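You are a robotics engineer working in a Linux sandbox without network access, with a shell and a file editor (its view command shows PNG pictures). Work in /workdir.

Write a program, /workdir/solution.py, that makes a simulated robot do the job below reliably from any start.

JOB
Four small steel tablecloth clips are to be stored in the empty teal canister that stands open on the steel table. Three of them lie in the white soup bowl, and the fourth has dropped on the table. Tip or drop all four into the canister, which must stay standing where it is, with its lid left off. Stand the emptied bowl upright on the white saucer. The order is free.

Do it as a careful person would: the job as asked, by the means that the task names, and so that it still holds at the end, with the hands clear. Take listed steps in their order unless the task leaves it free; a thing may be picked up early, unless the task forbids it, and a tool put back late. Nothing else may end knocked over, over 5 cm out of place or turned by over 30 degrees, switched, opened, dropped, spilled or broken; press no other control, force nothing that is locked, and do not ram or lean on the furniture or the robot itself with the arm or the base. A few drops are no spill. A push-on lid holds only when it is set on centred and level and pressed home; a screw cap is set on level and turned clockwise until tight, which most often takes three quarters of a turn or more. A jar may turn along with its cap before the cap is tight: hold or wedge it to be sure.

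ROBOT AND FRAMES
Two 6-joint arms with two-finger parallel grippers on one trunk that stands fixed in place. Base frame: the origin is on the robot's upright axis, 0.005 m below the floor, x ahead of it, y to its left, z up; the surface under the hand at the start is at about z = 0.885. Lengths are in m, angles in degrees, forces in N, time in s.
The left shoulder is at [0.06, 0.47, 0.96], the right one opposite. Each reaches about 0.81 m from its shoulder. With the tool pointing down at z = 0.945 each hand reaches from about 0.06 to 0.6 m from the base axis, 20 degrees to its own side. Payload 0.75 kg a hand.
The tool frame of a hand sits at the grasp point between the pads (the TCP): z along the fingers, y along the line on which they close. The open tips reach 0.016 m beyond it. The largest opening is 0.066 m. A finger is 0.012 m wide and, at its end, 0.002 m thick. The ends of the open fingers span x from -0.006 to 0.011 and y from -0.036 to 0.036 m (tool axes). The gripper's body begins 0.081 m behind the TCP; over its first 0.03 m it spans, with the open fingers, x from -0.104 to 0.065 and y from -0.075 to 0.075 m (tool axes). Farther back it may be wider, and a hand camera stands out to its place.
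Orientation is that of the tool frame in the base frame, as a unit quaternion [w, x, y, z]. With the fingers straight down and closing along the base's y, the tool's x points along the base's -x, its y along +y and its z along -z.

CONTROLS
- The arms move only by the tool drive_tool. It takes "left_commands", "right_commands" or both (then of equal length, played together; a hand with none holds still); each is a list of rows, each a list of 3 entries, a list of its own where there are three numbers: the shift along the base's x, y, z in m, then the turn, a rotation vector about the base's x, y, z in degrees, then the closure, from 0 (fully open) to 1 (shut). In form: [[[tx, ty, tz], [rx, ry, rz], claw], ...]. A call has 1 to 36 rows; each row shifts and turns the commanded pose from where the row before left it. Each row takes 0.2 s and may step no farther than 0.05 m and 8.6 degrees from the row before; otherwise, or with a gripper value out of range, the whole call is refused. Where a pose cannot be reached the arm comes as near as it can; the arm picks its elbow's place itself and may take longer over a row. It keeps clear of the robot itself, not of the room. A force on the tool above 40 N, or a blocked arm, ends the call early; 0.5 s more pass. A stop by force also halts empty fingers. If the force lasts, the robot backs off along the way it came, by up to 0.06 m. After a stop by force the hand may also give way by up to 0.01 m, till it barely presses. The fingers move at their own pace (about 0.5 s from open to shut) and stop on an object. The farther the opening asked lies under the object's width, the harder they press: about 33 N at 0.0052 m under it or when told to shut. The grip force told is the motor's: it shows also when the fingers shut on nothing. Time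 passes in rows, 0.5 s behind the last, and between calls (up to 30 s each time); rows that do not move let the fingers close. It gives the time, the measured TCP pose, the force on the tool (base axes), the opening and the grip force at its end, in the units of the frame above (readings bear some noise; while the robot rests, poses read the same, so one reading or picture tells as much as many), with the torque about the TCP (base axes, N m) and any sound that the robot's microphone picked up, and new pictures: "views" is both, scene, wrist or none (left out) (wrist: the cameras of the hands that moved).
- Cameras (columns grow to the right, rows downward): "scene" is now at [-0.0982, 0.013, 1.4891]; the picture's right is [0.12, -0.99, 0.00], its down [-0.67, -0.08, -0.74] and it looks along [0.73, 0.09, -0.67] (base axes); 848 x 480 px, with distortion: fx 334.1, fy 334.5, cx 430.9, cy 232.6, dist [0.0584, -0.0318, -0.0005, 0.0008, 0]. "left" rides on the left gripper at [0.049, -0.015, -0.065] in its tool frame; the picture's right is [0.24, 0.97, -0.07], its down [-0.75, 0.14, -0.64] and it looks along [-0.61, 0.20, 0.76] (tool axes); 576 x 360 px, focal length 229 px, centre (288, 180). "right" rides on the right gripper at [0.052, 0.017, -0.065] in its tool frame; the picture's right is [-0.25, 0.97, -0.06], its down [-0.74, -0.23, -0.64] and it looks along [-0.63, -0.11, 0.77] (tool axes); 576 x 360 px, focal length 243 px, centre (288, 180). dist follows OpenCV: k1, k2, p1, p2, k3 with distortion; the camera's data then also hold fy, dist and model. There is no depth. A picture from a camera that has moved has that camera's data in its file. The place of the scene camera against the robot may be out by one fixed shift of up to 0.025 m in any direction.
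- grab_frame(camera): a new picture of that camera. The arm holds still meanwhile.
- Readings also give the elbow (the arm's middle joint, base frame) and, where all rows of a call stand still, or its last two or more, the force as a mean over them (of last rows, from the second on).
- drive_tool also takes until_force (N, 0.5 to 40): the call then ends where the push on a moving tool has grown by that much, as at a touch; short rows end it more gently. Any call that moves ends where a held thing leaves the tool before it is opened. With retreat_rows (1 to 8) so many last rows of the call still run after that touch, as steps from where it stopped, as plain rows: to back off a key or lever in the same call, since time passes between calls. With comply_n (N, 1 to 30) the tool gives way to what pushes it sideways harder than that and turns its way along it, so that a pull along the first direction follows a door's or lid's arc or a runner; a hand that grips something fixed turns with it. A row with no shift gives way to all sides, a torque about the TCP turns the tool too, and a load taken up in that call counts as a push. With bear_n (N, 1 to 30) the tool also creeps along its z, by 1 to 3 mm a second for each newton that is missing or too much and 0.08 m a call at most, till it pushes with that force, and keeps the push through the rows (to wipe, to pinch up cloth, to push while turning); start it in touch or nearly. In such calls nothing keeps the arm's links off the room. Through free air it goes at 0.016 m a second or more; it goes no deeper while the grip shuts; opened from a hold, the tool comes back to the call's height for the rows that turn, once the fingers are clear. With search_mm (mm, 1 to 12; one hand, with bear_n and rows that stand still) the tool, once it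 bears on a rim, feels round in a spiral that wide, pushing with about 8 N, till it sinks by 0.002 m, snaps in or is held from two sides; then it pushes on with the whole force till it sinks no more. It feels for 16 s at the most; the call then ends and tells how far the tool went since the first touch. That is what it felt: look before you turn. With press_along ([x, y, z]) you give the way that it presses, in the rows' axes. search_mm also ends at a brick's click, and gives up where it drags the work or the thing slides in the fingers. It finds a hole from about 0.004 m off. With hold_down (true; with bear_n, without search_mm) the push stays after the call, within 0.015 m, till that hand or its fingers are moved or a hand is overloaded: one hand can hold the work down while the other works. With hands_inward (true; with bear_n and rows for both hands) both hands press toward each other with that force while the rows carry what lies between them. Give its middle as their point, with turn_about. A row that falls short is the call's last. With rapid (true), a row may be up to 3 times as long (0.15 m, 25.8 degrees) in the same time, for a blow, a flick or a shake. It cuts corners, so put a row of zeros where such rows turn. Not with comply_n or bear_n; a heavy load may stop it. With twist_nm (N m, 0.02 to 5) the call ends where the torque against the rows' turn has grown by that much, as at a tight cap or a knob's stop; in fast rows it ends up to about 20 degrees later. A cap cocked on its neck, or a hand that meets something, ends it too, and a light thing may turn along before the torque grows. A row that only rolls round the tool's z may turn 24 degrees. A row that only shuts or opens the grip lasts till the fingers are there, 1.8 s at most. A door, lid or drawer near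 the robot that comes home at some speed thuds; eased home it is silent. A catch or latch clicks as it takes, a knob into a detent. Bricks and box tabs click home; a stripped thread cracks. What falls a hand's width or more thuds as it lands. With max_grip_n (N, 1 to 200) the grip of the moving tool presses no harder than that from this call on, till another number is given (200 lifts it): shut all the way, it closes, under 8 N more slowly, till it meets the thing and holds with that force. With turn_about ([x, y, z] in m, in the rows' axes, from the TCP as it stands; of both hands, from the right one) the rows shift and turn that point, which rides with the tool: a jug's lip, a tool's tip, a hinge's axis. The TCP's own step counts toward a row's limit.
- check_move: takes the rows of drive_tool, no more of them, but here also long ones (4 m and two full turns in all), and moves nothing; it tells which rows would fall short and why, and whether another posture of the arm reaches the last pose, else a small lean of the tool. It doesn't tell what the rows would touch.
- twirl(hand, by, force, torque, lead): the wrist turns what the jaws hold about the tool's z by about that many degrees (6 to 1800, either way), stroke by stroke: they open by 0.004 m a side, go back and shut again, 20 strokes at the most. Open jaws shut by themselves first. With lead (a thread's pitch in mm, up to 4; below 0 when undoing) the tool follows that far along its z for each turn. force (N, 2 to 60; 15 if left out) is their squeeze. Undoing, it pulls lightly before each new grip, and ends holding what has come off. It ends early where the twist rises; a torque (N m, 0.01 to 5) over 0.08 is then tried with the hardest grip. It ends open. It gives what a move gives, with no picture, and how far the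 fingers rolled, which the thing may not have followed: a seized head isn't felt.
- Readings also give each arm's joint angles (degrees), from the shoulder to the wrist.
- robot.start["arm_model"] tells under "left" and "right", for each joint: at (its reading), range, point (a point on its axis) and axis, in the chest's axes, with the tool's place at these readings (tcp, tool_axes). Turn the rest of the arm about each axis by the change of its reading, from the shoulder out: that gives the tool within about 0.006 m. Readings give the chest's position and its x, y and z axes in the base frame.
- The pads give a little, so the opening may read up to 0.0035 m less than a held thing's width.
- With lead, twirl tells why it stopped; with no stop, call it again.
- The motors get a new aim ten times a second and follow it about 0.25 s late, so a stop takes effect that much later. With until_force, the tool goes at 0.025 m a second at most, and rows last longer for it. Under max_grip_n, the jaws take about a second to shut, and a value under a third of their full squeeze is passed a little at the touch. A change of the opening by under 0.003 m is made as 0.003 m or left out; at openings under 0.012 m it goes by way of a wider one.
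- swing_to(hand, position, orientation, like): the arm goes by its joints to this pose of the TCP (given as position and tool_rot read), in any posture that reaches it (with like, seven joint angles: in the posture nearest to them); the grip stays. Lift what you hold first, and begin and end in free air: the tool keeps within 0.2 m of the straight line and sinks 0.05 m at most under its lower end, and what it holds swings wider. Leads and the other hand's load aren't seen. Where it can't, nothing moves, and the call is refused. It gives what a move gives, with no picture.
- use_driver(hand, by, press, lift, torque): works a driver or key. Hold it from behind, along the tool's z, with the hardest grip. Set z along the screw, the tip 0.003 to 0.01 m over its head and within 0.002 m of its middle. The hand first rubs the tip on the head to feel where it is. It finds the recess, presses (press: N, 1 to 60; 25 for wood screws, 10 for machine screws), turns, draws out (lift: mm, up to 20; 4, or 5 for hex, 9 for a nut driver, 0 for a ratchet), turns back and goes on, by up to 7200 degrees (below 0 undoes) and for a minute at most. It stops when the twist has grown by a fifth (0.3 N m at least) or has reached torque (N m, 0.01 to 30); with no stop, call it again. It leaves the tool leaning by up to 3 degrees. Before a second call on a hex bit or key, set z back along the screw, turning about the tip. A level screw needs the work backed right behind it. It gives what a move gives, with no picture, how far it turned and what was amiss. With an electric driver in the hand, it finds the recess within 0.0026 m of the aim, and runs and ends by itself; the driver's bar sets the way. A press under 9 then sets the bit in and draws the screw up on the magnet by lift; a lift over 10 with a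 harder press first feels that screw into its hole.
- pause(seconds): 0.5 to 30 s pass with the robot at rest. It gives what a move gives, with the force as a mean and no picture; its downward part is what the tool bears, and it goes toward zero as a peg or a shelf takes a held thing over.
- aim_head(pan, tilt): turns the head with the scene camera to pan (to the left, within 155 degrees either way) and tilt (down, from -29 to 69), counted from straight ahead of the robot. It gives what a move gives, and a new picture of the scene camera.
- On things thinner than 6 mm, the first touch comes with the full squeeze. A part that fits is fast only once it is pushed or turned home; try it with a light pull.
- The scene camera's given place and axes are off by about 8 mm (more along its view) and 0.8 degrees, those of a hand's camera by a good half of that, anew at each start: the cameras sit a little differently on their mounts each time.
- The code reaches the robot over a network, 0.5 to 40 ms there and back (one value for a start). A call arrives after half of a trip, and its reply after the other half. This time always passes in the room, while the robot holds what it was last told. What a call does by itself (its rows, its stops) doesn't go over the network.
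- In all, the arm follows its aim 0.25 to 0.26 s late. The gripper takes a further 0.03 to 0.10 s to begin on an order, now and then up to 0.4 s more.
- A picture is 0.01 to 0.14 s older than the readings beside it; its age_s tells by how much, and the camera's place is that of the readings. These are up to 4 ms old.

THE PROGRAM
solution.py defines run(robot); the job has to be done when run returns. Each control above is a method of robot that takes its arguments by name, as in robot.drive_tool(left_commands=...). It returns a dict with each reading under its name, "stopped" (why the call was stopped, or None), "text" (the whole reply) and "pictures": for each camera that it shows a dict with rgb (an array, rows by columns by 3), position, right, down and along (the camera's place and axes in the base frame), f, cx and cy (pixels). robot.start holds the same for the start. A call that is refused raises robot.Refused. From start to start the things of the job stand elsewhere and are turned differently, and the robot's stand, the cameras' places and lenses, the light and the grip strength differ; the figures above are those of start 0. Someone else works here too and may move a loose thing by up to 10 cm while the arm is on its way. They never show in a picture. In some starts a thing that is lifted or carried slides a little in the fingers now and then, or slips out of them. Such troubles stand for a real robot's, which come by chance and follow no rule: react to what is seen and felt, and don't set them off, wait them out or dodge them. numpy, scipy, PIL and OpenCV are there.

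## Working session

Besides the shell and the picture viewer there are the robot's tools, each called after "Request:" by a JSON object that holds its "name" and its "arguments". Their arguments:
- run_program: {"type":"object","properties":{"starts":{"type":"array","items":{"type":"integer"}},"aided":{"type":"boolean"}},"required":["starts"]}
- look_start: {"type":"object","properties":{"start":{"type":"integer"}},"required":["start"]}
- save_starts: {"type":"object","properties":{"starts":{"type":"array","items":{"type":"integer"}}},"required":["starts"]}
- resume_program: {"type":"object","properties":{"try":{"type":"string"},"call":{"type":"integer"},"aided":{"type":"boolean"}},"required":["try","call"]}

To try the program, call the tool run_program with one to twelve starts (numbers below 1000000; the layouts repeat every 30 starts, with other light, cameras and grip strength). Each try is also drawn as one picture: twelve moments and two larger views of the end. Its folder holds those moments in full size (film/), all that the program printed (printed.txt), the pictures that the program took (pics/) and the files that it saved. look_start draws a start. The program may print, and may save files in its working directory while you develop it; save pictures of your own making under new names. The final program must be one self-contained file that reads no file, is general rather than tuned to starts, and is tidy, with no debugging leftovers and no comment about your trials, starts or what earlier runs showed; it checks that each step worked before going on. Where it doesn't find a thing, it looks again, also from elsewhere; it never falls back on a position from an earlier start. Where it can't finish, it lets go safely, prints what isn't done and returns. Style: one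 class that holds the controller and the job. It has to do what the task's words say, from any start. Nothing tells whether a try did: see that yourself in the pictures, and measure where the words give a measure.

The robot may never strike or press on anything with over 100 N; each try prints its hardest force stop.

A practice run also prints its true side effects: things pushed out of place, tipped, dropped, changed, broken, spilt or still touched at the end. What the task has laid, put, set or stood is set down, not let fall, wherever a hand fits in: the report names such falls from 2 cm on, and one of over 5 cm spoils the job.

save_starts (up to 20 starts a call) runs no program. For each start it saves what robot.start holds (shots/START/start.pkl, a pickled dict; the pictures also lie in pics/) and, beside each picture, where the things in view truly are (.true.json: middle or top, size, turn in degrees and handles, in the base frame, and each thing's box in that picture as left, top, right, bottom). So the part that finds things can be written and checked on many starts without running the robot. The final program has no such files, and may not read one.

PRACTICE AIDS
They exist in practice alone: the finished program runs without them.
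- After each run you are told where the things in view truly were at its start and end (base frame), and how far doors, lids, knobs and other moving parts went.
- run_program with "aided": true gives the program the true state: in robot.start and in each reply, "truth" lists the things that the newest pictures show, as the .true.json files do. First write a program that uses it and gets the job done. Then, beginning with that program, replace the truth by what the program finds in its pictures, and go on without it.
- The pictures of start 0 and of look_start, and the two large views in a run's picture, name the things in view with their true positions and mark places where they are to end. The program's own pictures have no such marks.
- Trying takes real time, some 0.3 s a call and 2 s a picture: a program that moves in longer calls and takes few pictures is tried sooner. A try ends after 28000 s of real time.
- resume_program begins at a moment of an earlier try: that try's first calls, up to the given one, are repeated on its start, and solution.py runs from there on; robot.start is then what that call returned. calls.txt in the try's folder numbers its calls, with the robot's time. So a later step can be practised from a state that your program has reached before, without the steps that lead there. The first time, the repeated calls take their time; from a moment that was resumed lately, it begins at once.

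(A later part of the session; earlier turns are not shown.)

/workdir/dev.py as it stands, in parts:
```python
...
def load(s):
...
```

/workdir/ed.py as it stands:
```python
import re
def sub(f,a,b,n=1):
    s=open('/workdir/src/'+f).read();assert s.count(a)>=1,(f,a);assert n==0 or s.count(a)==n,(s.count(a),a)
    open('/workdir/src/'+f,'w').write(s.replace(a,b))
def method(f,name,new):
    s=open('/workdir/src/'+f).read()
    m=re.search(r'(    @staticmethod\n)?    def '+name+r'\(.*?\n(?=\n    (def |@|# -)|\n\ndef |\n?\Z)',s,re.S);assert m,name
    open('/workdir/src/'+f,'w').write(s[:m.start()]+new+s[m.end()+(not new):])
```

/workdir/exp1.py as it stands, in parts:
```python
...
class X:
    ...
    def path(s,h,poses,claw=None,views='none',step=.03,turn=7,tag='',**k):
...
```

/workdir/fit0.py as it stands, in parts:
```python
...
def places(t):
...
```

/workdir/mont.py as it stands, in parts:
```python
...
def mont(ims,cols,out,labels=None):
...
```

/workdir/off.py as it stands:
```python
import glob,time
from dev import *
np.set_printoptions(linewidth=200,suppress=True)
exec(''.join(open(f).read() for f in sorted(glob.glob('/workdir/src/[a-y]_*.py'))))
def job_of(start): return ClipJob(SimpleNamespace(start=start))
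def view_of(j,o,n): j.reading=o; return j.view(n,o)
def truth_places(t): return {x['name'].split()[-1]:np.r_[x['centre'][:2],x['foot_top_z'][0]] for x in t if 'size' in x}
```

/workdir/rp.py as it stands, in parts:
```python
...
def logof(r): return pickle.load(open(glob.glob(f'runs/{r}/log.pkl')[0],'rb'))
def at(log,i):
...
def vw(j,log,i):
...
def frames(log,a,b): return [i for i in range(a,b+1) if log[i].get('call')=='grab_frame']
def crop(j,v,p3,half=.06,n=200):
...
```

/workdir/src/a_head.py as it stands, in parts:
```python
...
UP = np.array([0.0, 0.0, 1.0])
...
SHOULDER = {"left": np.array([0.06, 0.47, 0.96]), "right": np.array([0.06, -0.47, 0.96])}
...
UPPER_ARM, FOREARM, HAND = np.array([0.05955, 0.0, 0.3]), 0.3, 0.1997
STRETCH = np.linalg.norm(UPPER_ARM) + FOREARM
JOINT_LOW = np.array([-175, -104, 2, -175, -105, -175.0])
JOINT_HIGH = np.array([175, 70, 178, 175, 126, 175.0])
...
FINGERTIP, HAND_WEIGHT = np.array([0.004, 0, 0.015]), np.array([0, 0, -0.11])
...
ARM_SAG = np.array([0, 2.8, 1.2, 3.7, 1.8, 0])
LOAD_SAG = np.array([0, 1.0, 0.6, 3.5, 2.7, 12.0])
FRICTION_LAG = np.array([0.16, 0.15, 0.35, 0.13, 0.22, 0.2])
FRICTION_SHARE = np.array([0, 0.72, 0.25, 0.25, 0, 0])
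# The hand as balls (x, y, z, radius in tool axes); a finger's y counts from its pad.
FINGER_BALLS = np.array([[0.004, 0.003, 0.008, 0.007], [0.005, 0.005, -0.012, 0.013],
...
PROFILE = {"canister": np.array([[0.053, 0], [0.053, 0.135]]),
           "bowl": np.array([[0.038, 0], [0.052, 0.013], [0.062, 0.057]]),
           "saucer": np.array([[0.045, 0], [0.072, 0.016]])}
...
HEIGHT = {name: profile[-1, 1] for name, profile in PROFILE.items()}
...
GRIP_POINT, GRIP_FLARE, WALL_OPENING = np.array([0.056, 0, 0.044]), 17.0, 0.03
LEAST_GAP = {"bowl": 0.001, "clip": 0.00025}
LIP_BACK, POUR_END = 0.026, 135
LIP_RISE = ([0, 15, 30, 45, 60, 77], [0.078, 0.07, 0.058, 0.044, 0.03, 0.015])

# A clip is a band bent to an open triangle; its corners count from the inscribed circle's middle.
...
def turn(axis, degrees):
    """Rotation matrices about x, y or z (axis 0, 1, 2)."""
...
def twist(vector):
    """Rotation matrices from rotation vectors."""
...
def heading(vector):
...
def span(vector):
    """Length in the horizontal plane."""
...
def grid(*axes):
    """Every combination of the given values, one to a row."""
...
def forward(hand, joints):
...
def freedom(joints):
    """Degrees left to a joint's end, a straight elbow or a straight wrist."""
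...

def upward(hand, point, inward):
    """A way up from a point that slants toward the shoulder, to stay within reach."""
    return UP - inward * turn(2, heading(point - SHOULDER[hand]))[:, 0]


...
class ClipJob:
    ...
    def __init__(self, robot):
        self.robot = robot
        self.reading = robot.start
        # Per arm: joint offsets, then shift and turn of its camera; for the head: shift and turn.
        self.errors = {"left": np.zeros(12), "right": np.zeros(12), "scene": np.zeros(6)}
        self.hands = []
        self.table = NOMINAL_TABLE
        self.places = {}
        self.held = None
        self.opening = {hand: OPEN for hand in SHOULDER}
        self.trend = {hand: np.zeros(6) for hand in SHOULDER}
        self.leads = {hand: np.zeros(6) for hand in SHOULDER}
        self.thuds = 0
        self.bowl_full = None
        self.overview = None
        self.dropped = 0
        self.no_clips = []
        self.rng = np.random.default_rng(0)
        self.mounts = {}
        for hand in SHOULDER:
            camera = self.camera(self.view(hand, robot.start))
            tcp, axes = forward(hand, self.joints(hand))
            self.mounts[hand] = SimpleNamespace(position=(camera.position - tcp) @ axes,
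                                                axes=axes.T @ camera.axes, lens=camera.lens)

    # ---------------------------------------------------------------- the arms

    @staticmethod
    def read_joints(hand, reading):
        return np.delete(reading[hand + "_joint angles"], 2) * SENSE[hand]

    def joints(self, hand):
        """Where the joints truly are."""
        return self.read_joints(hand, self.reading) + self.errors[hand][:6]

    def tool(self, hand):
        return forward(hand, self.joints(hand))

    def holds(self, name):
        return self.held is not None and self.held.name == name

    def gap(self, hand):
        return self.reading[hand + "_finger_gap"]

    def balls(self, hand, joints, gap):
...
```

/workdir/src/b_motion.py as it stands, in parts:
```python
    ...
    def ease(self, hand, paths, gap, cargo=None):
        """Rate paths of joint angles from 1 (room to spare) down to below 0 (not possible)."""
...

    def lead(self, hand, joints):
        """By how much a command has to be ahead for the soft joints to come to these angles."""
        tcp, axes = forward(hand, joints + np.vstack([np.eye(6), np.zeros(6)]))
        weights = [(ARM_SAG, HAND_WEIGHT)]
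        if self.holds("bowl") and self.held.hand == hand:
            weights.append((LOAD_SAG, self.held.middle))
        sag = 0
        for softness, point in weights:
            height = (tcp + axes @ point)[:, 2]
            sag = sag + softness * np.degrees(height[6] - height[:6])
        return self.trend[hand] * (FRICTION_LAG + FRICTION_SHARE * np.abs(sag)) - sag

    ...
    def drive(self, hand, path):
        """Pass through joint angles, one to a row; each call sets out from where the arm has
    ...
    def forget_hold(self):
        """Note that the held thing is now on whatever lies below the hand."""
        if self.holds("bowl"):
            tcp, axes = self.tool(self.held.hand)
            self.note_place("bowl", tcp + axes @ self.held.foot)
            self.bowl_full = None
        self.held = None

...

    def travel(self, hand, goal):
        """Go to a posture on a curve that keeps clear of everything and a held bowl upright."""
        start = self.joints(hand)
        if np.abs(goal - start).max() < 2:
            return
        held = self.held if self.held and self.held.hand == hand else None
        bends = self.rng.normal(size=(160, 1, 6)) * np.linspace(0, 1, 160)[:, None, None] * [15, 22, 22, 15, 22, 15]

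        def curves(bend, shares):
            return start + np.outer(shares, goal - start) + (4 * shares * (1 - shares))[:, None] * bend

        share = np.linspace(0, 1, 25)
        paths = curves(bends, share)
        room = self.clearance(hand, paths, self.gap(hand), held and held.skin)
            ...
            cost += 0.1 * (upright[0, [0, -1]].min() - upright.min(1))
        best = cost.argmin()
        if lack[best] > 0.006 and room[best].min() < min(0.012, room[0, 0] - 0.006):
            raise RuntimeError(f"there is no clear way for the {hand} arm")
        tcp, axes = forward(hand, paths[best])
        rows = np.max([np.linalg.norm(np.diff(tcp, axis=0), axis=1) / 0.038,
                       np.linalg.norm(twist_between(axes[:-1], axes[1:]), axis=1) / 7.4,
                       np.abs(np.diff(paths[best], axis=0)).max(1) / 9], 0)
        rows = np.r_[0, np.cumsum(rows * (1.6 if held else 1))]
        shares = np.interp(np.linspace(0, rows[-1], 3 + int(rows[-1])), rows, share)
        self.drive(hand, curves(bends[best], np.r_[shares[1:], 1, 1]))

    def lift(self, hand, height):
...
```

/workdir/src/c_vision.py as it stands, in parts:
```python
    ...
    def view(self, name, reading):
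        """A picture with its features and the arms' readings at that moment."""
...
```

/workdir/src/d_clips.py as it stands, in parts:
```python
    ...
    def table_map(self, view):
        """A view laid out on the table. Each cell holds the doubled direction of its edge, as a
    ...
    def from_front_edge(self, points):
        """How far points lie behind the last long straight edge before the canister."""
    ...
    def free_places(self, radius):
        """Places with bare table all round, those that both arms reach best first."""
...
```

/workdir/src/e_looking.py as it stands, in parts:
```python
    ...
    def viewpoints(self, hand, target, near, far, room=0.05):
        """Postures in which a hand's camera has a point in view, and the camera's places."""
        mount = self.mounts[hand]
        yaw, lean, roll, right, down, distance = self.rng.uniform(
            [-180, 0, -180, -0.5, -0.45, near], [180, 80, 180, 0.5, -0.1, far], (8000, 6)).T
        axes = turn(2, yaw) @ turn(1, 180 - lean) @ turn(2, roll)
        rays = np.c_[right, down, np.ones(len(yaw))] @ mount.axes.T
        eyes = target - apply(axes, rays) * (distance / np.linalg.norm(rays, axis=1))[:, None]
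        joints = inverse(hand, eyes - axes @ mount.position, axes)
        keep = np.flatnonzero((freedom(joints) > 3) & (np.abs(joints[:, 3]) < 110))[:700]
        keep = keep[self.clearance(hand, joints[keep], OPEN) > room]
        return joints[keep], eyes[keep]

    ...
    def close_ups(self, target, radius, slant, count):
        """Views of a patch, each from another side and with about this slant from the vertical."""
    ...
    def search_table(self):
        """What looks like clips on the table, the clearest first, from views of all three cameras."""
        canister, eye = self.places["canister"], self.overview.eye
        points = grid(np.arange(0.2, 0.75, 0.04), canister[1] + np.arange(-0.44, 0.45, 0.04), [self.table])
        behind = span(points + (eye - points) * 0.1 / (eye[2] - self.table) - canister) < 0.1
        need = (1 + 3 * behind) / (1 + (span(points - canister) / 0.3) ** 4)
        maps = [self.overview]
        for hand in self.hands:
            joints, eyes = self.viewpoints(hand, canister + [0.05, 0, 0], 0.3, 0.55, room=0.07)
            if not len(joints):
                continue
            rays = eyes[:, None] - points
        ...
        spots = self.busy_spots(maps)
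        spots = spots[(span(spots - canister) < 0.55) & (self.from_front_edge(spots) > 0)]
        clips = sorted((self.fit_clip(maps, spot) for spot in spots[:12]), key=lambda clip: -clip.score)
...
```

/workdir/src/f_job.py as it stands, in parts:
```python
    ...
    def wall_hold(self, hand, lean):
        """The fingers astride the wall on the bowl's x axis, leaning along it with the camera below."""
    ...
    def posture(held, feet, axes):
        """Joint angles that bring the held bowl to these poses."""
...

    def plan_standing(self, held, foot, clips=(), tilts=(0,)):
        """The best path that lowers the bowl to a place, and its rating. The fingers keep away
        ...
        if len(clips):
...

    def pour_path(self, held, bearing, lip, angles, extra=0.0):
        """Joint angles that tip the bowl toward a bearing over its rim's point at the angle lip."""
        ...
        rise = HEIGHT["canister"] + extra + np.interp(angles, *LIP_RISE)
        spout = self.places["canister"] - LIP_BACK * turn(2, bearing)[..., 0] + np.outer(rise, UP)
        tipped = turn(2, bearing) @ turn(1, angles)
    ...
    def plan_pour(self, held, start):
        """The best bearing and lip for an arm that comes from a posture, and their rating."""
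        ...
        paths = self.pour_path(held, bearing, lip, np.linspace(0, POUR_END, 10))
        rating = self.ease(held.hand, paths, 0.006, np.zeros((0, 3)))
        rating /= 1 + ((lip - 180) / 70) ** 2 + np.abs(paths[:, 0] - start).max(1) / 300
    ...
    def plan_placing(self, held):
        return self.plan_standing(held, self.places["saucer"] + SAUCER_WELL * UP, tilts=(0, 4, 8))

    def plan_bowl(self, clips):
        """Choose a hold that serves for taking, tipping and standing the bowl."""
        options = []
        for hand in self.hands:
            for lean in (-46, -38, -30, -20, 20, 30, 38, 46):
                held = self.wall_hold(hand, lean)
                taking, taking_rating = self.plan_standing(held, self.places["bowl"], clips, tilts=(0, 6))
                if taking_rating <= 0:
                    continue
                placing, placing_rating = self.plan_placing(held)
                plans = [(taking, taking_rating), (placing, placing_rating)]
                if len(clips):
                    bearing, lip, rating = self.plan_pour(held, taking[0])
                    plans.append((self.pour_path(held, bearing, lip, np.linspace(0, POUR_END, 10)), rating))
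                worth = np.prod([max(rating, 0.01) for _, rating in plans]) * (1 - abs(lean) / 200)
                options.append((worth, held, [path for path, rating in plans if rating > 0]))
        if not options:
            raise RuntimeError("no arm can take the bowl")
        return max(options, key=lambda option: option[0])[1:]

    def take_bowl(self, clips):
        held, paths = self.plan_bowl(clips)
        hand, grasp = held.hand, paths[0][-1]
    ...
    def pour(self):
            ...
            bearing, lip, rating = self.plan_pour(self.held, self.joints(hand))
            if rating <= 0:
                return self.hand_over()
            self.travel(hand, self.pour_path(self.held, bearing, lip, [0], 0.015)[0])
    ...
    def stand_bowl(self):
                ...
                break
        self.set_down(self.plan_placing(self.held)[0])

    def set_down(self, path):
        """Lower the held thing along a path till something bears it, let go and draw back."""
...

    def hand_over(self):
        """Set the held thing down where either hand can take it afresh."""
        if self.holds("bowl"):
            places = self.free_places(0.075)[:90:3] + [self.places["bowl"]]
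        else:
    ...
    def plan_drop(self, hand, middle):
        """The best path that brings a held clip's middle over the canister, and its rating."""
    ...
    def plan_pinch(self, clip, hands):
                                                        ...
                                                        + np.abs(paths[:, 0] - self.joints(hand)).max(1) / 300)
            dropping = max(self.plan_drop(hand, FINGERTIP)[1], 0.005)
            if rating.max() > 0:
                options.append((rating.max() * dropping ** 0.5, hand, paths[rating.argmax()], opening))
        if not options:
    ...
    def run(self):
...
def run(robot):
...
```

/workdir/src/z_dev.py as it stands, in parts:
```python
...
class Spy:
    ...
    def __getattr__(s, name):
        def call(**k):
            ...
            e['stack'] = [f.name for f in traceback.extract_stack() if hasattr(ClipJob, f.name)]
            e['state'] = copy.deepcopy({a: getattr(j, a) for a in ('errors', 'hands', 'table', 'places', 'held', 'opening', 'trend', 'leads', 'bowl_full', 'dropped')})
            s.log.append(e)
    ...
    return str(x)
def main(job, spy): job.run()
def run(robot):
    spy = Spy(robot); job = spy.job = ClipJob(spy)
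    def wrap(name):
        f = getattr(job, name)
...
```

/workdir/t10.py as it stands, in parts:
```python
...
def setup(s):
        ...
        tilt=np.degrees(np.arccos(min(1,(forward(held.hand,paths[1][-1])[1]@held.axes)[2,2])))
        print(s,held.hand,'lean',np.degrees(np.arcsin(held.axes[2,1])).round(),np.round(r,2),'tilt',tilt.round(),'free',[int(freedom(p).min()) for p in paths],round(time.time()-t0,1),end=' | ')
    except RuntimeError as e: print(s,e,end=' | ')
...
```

```bash
cd /workdir && python3 - <<'E'
from rp import *
log=logof('011_start44');a=logof('007_start44');ims=[]
for i in (39,84,131,176):
    j=at(a,i-1);v=vw(j,a,i);ims.append(crop(j,v,j.places['bowl']+.03*UP,.09,300)[0])
fr=frames(log,0,len(log)-1)
for i in (fr[1],fr[3],fr[-2],fr[-1]): ims.append(cv2.resize(log[i]['pictures'][log[i]['args']['camera']]['rgb'][:,58:518,::-1].copy(),(300,300)))
mont(ims,4,'v/a.png')
for i in (39,53,59,84,131,176): print(i,[(x['centre'],x['yaw'],x['tilt']) for x in a[i]['truth'] if 'size' in x and x['centre'][1]<.1 and x['name'][0] in 'ts' and x['name']!='saucer'])
E
```

```text
39 [([0.463, -0.273, 0.898], -139.0, 0), ([0.479, -0.268, 0.911], -102.0, 0), ([0.481, -0.248, 0.898], -22.0, 0), ([0.459, -0.258, 0.913], -95.0, 0)]
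53 [([0.281, 0.001, 1.084], -100.0, 3), ([0.28, 0.008, 1.096], -79.0, 3), ([0.282, 0.034, 1.083], 11.0, 3), ([0.27, 0.014, 1.097], -57.0, 3)]
59 [([0.273, 0.007, 1.064], -100.0, 49), ([0.293, 0.009, 1.064], -84.0, 49), ([0.277, 0.039, 1.079], 28.0, 49), ([0.275, 0.013, 1.087], -69.0, 49)]
84 [([0.636, -0.194, 0.908], -113.0, 0), ([0.651, -0.159, 0.907], -13.0, 0), ([0.631, -0.175, 0.922], -87.0, 0)]
131 [([0.626, -0.194, 0.909], -143.0, 2), ([0.657, -0.171, 0.908], -43.0, 0), ([0.632, -0.175, 0.922], -117.0, 0)]
176 [([0.627, -0.192, 0.909], -134.0, 2), ([0.653, -0.165, 0.908], -34.0, 1), ([0.629, -0.172, 0.922], -108.0, 0)]
```

View /workdir/v/a.png

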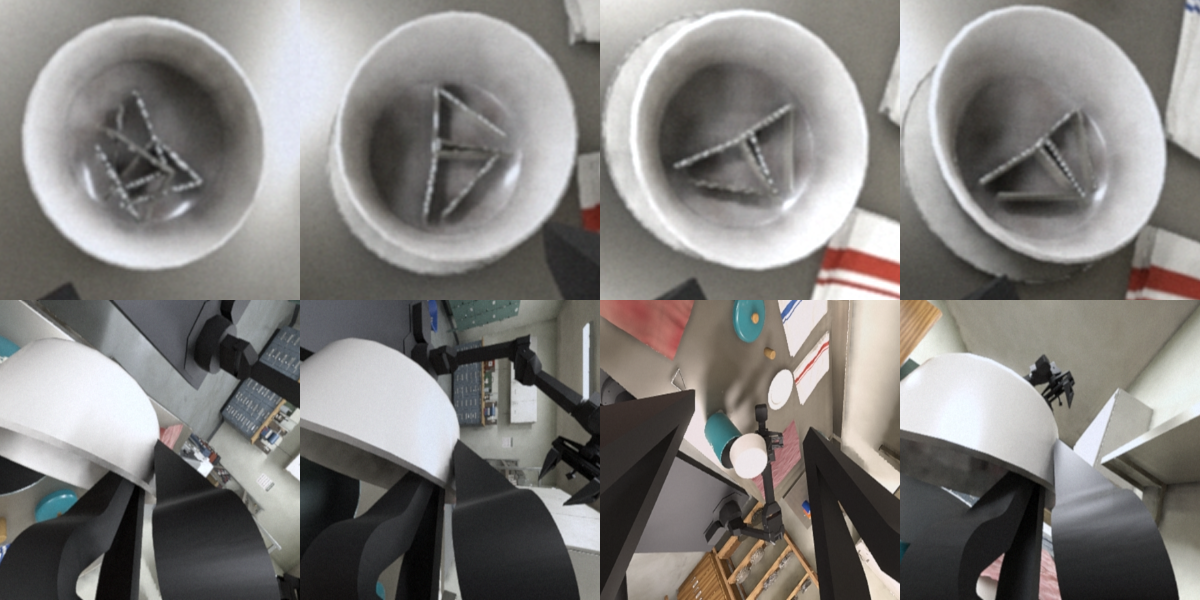

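```bash
cd /workdir && python3 - <<'E'
from ed import *
sub('a_head.py','''LIP_BACK, POUR_END = 0.026, 135
LIP_RISE = ([0, 15, 30, 45, 60, 77], [0.078, 0.07, 0.058, 0.044, 0.03, 0.015])
''','''POUR_END = 135
LIP_BACK = ([70, 115], [0.035, 0.04])
LIP_RISE = ([0, 15, 30, 45, 60, 75, 90], [0.074, 0.062, 0.044, 0.028, 0.017, 0.01, 0.007])
''')
sub('a_head.py','''# The hand as balls''','''# With the bowl's weight this far out, in degrees of the shoulder's sag, the arm may not rise.
SAG_LIMIT = 2.38
REACH = 0.72
# The hand as balls''')
sub('a_head.py','STRETCH = np.linalg.norm(UPPER_ARM) + FOREARM\n','')
sub('a_head.py','''def upward(''','''def sag(hand, joints, load=None):
    """How far the joints give under the hand's weight, and the bowl's at a point in tool axes."""
    tcp, axes = forward(hand, joints[..., None, :] + np.vstack([np.eye(6), np.zeros(6)]))
    total = 0
    for softness, point in [(ARM_SAG, HAND_WEIGHT)] + [(LOAD_SAG, load)] * (load is not None):
        height = (tcp + axes @ point)[..., 2]
        total = total + softness * np.degrees(height[..., 6:] - height[..., :6])
    return total


def upward(''')
sub('a_head.py','        self.dropped = 0\n','        self.pours = self.dropped = self.handovers = 0\n')
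method('b_motion.py','lead','''    def lead(self, hand, joints):
        """By how much a command has to be ahead for the soft joints to come to these angles."""
        give = sag(hand, joints, self.held.middle if self.holds("bowl") and self.held.hand == hand else None)
        return self.trend[hand] * (FRICTION_LAG + FRICTION_SHARE * np.abs(give)) - give
''')
sub('b_motion.py','''    def lead(self''','''    @staticmethod
    def strength(held, paths, rating, allowance=0.0):
        """Lower the ratings of paths on which the shoulder can hardly raise the bowl."""
        possible = rating > 0
        if held.name == "bowl":
            spare = SAG_LIMIT + allowance - sag(held.hand, paths[possible], held.middle)[..., 1].max(-1)
            rating[possible] = np.minimum(rating[possible], spare / 0.22)
        return rating

    def lead(self''')
sub('b_motion.py','''    def travel(self, hand, goal):
        """Go to a posture on a curve that keeps clear of everything and a held bowl upright."""
        start = self.joints(hand)
        if np.abs(goal - start).max() < 2:
            return
''','''    def route(self, hand, goal, pace):
        """A curve to a posture that keeps clear of everything and a held bowl upright."""
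        start = self.joints(hand)
        if np.abs(goal - start).max() < 2:
            return []
''')
sub('b_motion.py','''        rows = np.r_[0, np.cumsum(rows * (1.6 if held else 1))]
''','''        rows *= np.interp(paths[best, :-1, 2], [35, 55], [2, 1]) * (1.6 if held else 1)
        rows = np.r_[0, np.cumsum(rows / pace)]
''')
sub('b_motion.py','''        self.drive(hand, curves(bends[best], np.r_[shares[1:], 1, 1]))
''','''        return curves(bends[best], np.r_[shares[1:], 1, 1])

    def travel(self, hand, goal):
        """Go to a posture. A stretched arm's own friction can stop it; it then goes more slowly."""
        held = self.held
        for pace in (1, 0.5, 0.3):
            try:
                return self.drive(hand, self.route(hand, goal, pace))
            except RuntimeError:
                if pace < 0.5 or self.held is not held or self.joints(hand)[2] > 55:
                    raise
''')
method('f_job.py','plan_standing','''    def plan_standing(self, held, foot, clips=(), tilts=(0,), allowance=0.0):
        """The best path that lowers a held thing to a place, and its rating. The fingers keep away
        from clips in the bowl; but clips that have jammed are to be tipped the other way."""
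        yaw, tilt = grid(np.arange(0, 360, 7.5), tilts).T
        sideways = turn(2, heading(foot - SHOULDER[held.hand])) @ [0, -1, 0]
        axes = twist(np.outer(tilt, sideways)) @ turn(2, yaw)
        feet = foot + [0.075 * upward(held.hand, foot, 0.4), 0.025 * UP, 0 * UP]
        paths = self.posture(held, feet, axes[:, None])
        rating = self.strength(held, paths, self.ease(held.hand, paths, WALL_OPENING, held.middle[None]), allowance)
        rating /= (1 + tilt / 2) * (1 + np.abs(paths[:, 0] - self.joints(held.hand)).max(1) / 600)
        if len(clips) and self.pours:
            rating *= 0.6 + 0.4 * np.cos(np.radians(yaw - heading(clips.mean(0))))
        elif len(clips):
            rating /= 1 + np.exp(-(cdist(0.055 * axes[:, :2, 0], clips[:, :2]) / 0.022) ** 2).sum(1) / 120
        return paths[rating.argmax()], rating.max()
''')
sub('f_job.py','''        spout = self.places["canister"] - LIP_BACK * turn(2, bearing)[..., 0] + np.outer(rise, UP)''','''        back = np.interp(angles, *LIP_BACK)[:, None] * turn(2, bearing)[..., 0]
        spout = self.places["canister"] - back + np.outer(rise, UP)''')
sub('f_job.py','''        rating = self.ease(held.hand, paths, 0.006, np.zeros((0, 3)))''','''        rating = self.strength(held, paths, self.ease(held.hand, paths, 0.006, np.zeros((0, 3))))''')
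sub('f_job.py','tilts=(0, 4, 8))','tilts=(0, 4, 8), allowance=0.25)')
sub('f_job.py','''                worth = np.prod([max(rating, 0.01) for _, rating in plans]) * (1 - abs(lean) / 200)
''','''                worth = taking_rating * np.prod([max(rating, 0.2) for _, rating in plans[1:]]) * (1 - abs(lean) / 200)
''')
sub('f_job.py','''            if rating <= 0:
                return self.hand_over()''','''            if rating <= self.least_rating():
                return self.hand_over()''',3)
sub('f_job.py','''max(rating, 0.2) for _''','''max(rating, self.least_rating()) for _''')
sub('f_job.py','''    def hand_over(self):''','''    def least_rating(self):
        """Below this, a move is better left to a fresh hold; less so once that has been tried."""
        return 0.2 / 4 ** self.handovers

    def hand_over(self):''')
sub('f_job.py','''        if self.holds("bowl"):
            places = self.free''','''        self.handovers += 1
        if self.holds("bowl"):
            places = self.free''')
sub('f_job.py','''        self.bowl_full = None

    def stand''','''        self.bowl_full, self.pours, self.handovers = None, self.pours + 1, 0

    def stand''')
sub('f_job.py','''        self.set_down(self.plan_placing(self.held)[0])
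''','''        self.set_down(self.plan_placing(self.held)[0])
        self.handovers = 0
''')
sub('f_job.py','dropping = max(self.plan_drop(hand, FINGERTIP)[1], 0.005)','dropping = max(self.plan_drop(hand, FINGERTIP)[1], self.least_rating())')
sub('f_job.py','rating.max() * dropping ** 0.5','rating.max() * dropping')
sub('e_looking.py','''        spots = spots[(span(spots - canister) < 0.55) & (self.from_front_edge(spots) > 0)]''','''        nearest = np.min([span(spots - shoulder) for shoulder in SHOULDER.values()], 0)
        spots = spots[(span(spots - canister) < 0.55) & (nearest < REACH) & (self.from_front_edge(spots) > 0)]''')
sub('e_looking.py','''(freedom(joints) > 3) & (np.abs''','''(freedom(joints) > 3) & (joints[:, 2] > 40) & (np.abs''')
sub('z_dev.py',"'dropped')","'dropped', 'pours', 'handovers')")
sub('z_dev.py',"def main(job, spy): job.run()\n","""def main(job, spy):
    job.run()
    job.close_ups(job.places['canister'] + HEIGHT['canister'] * UP, 0.06, 0, 1)
""")
E
sed -i 's/print(s,held.hand,/print(s,held.hand[0],/' t10.py; timeout 500 python3 t10.py 2>&1 | tail -32
```

```text
0 r lean 38.0 [  0.91   0.91 150.   150.     0.76] tilt 0.0 free [26, 25, 25] 0.1 | left lean [0. 0.] [1.] drop 40.0 0.61
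1 r lean 38.0 [  0.92   0.91 120.   150.     0.75] tilt 0.0 free [30, 23, 21] 0.1 | left lean [ 19. -16.] [1.] drop 60.0 0.03
2 r lean 38.0 [  0.92   0.89 130.   150.     0.79] tilt 0.0 free [34, 25, 24] 0.1 | right lean [20. -8.] [0.87] drop 30.0 0.64
3 r lean 38.0 [  0.92   0.91 120.   165.     0.75] tilt 0.0 free [28, 23, 20] 0.1 | left lean [-0.  0.] [1.] drop 50.0 0.4
4 r lean 46.0 [  0.73   0.88 150.   180.     0.53] tilt 0.0 free [30, 22, 19] 0.1 | left lean [-0.  0.] [1.] drop 30.0 0.64
5 l lean -38.0 [  0.93   0.91 230.   210.     0.78] tilt 0.0 free [25, 23, 28] 0.1 | left lean [10.  0.] [0.85] drop 30.0 0.64
6 r lean 38.0 [  0.91   0.92 130.   165.     0.76] tilt 0.0 free [25, 25, 21] 0.1 | right lean [20. -8.] [0.72] drop 30.0 0.64
7 r lean 38.0 [  0.91   0.89 130.   165.     0.7 ] tilt 0.0 free [30, 24, 21] 0.1 | left lean [-10.   0.] [1.] drop 50.0 0.37
8 r lean 38.0 [  0.92   0.91 140.   165.     0.76] tilt 0.0 free [33, 22, 27] 0.1 | left lean [-10.   0.] [1.] drop 30.0 0.64
9 l lean -38.0 [  0.92   0.9  230.   210.     0.79] tilt 0.0 free [23, 24, 28] 0.1 | left lean [-0.  0.] [1.] drop 30.0 0.64
10 r lean 30.0 [  0.93   0.92 140.   210.    -0.17] tilt 0.0 free [33, 23] 0.1 | left lean [20. -0.] [0.74] drop 30.0 0.64
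11 r lean 38.0 [  0.92   0.91 130.   165.     0.75] tilt 0.0 free [28, 22, 26] 0.1 | left lean [-10.   0.] [1.] drop 40.0 0.53
12 l lean 38.0 [  0.84   0.91  50.   150.     0.77] tilt 0.0 free [24, 22, 23] 0.1 | left lean [-0.  0.] [1.] drop 30.0 0.64
13 r lean 38.0 [  0.92   0.9  140.   150.     0.79] tilt 0.0 free [31, 22, 21] 0.1 | left lean [-0.  0.] [1.] drop 30.0 0.64
14 r lean 38.0 [  0.91   0.91 130.   165.     0.74] tilt 0.0 free [26, 25, 22] 0.1 | left lean [-0.  0.] [1.] drop 30.0 0.64
15 r lean 46.0 [  0.67   0.87 130.   165.     0.85] tilt 0.0 free [27, 22, 21] 0.1 | left lean [-0.  0.] [1.] drop 40.0 0.58
16 l lean -38.0 [  0.93   0.9  240.   210.     0.78] tilt 0.0 free [30, 21, 27] 0.1 | left lean [-0.  0.] [1.] drop 30.0 0.64
17 l lean 38.0 [  0.09   0.87  40.   150.     0.67] tilt 0.0 free [16, 24, 24] 0.1 | left lean [-0.  0.] [1.] drop 30.0 0.64
18 r lean 46.0 [  0.69   0.87 130.   165.     0.88] tilt 0.0 free [28, 21, 21] 0.1 | left lean [-0. -0.] [1.] drop 40.0 0.61
19 r lean 38.0 [  0.91   0.91 140.   165.     0.74] tilt 0.0 free [25, 24, 21] 0.1 | left lean [-0.  0.] [1.] drop 30.0 0.64
20 r lean 46.0 [  0.82   0.87 140.   180.     0.52] tilt 0.0 free [23, 25, 17] 0.1 | left lean [ 0. -0.] [1.] drop 30.0 0.64
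21 r lean -38.0 [  0.91   0.91 340.   195.     0.71] tilt 0.0 free [22, 24, 21] 0.1 | left lean [-0.  0.] [1.] drop 30.0 0.64
22 r lean 38.0 [  0.92   0.9  120.   165.     0.76] tilt 0.0 free [33, 24, 23] 0.1 | left lean [10. -0.] [1.] drop 60.0 0.11
23 r lean 46.0 [  0.6    0.87 140.   180.     0.37] tilt 0.0 free [27, 24, 13] 0.1 | left lean [-0.  0.] [1.] drop 30.0 0.64
24 r lean 38.0 [  0.92   0.89 130.   165.     0.76] tilt 0.0 free [33, 21, 29] 0.1 | right lean [20.  0.] [1.] drop 30.0 0.64
25 r lean 46.0 [  0.75   0.87 150.   165.     0.78] tilt 0.0 free [27, 26, 20] 0.1 | left lean [-10.   0.] [1.] drop 30.0 0.64
26 r lean 46.0 [  0.82   0.87 140.   165.     0.75] tilt 0.0 free [26, 26, 19] 0.1 | left lean [-0. -0.] [1.] drop 30.0 0.64
27 r lean 38.0 [  0.91   0.91 130.   165.     0.74] tilt 0.0 free [31, 23, 27] 0.1 | left lean [-0.  0.] [1.] drop 50.0 0.35
28 l lean -38.0 [  0.19   0.89 220.   210.     0.66] tilt 0.0 free [14, 23, 26] 0.1 | left lean [-0. -0.] [1.] drop 30.0 0.64
29 r lean 46.0 [  0.7    0.47 140.   165.     0.89] tilt 0.0 free [27, 11, 24] 0.1 | left lean [-0.  0.] [1.] drop 30.0 0.64
```

```bash
cd /workdir && python3 - <<'E'
from ed import *
sub('a_head.py','''LIP_BACK = ([70, 115], [0.035, 0.04])
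LIP_RISE = ([0, 15, 30, 45, 60, 75, 90], [0.074, 0.062, 0.044, 0.028, 0.017, 0.01, 0.007])
''','''LIP_BACK = ([70, 100, 115, 135], [0.035, 0.039, 0.039, 0.03])
LIP_RISE = ([0, 15, 30, 45, 60, 75, 90, 115, 135], [0.074, 0.062, 0.044, 0.028, 0.017, 0.01, 0.007, 0.007, 0.016])
''')
method('f_job.py','plan_bowl','''    def plan_bowl(self, clips):
        """Choose a hold that serves for taking, tipping and standing the bowl, or as far as it goes."""
        options = []
        for hand in self.hands:
            for lean in (-46, -38, -30, -20, 20, 30, 38, 46):
                held = self.wall_hold(hand, lean)
                taking, rating = self.plan_standing(held, self.places["bowl"], clips, tilts=(0, 6))
                if rating <= 0:
                    continue
                later = [self.plan_placing(held)]
                if len(clips):
                    bearing, lip, pour_rating = self.plan_pour(held, taking[0])
                    later.append((self.pour_path(held, bearing, lip, np.linspace(0, POUR_END, 10)), pour_rating))
                worth = 1
                for _, later_rating in later:
                    worth = max(worth * later_rating, self.least_rating())
                paths = [taking] + [path for path, later_rating in later if later_rating > 0]
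                options.append((rating * worth * (1 - abs(lean) / 200), held, paths))
        if not options:
            raise RuntimeError("no arm can take the bowl")
        return max(options, key=lambda option: option[0])[1:]
''')
sub('f_job.py','self.free_places(0.075)','self.free_places(0.062)')
E
cat > t14.py <<'E'
from rp import *
from t10 import setup,fake
rng=np.random.default_rng(int(sys.argv[2]) if len(sys.argv)>2 else 0);J=float(sys.argv[1])
for s in range(30):
    j,clip=setup(s);d,t=load(s);r0=j.reading;j.reading=d;j.overview=j.table_map(j.view('scene',d));j.reading=r0;out=[]
    for k in range(50):
        n=list(PROFILE)[rng.integers(3)];p=j.places[n]+J*turn(2,rng.uniform(0,360))[:,0]
        if all(span(p-j.places[m])>.14 for m in PROFILE if m!=n) and p[0]>.28: j.places[n]=p;out+=[n,p[:2].round(2)]*(J>0);break
    def sd(path):
        t,a=forward(j.held.hand,path[-1]);j.places['bowl']=t+a@j.held.foot;out.append(f"RELAY{j.places['bowl'][:2].round(2)}")
    j.set_down=sd;full=True
    try:
      for k in range(6):
        j.held=None;held,paths=j.plan_bowl(np.zeros((1,3)) if full else ())
        out+=[held.hand[0],int(np.degrees(np.arcsin(held.axes[2,1])).round()),'take',j.plan_standing(held,j.places['bowl'],tilts=(0,6))[1].round(2)];j.held=held
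        if full:
            b,l,r=j.plan_pour(held,paths[0][0])
            if r<=j.least_rating(): j.hand_over();continue
            out+=['pour',int(b),int(l),r.round(2)];full=False;j.handovers=0
        r=j.plan_placing(held)[1]
        if r<=j.least_rating(): j.hand_over();continue
        out+=['place',r.round(2)];break
      else: out=out[:14]+['FAILED']
    except RuntimeError as e: out.append(e)
    if 'RELAY' in str(out) or any(isinstance(x,float) and x<.6 or isinstance(x,Exception) for x in out): print(s,*out)
E
python3 t14.py 0; echo; python3 t14.py .07
```

```text
4 r 38 take 0.92 pour 150 195 0.45 place 0.91
10 r -38 take 0.89 pour 340 165 0.36 place 0.91
17 r -20 take 0.92 RELAY[ 0.39 -0.04] l 30 take 0.9 pour 40 180 0.89 place 0.88
20 r 46 take 0.82 pour 140 180 0.55 place 0.87
23 r 38 take 0.92 pour 150 195 0.39 place 0.9
28 r 20 take 0.92 RELAY[ 0.35 -0.07] l 30 take 0.89 pour 40 180 0.89 place 0.91
29 r 46 take 0.7 pour 140 180 0.89 place 0.47

4 bowl [ 0.48 -0.17] r 38 take 0.92 pour 150 195 0.45 place 0.91
15 saucer [ 0.74 -0.13] r 20 take 0.94 pour 130 195 0.46 RELAY[ 0.38 -0.17] r 46 take 0.66 place 0.08
17 bowl [ 0.57 -0.1 ] r 20 take 0.91 RELAY[ 0.39 -0.04] l 30 take 0.9 pour 40 180 0.89 place 0.88
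20 bowl [ 0.43 -0.06] r 38 take 0.92 pour 150 195 0.46 place 0.88
26 canister [0.47 0.04] r -38 take 0.92 pour 330 165 0.42 place 0.9
29 saucer [0.61 0.11] r 20 take 0.93 pour 140 195 0.53 RELAY[ 0.32 -0.14] l 38 take 0.68 place 0.88
```

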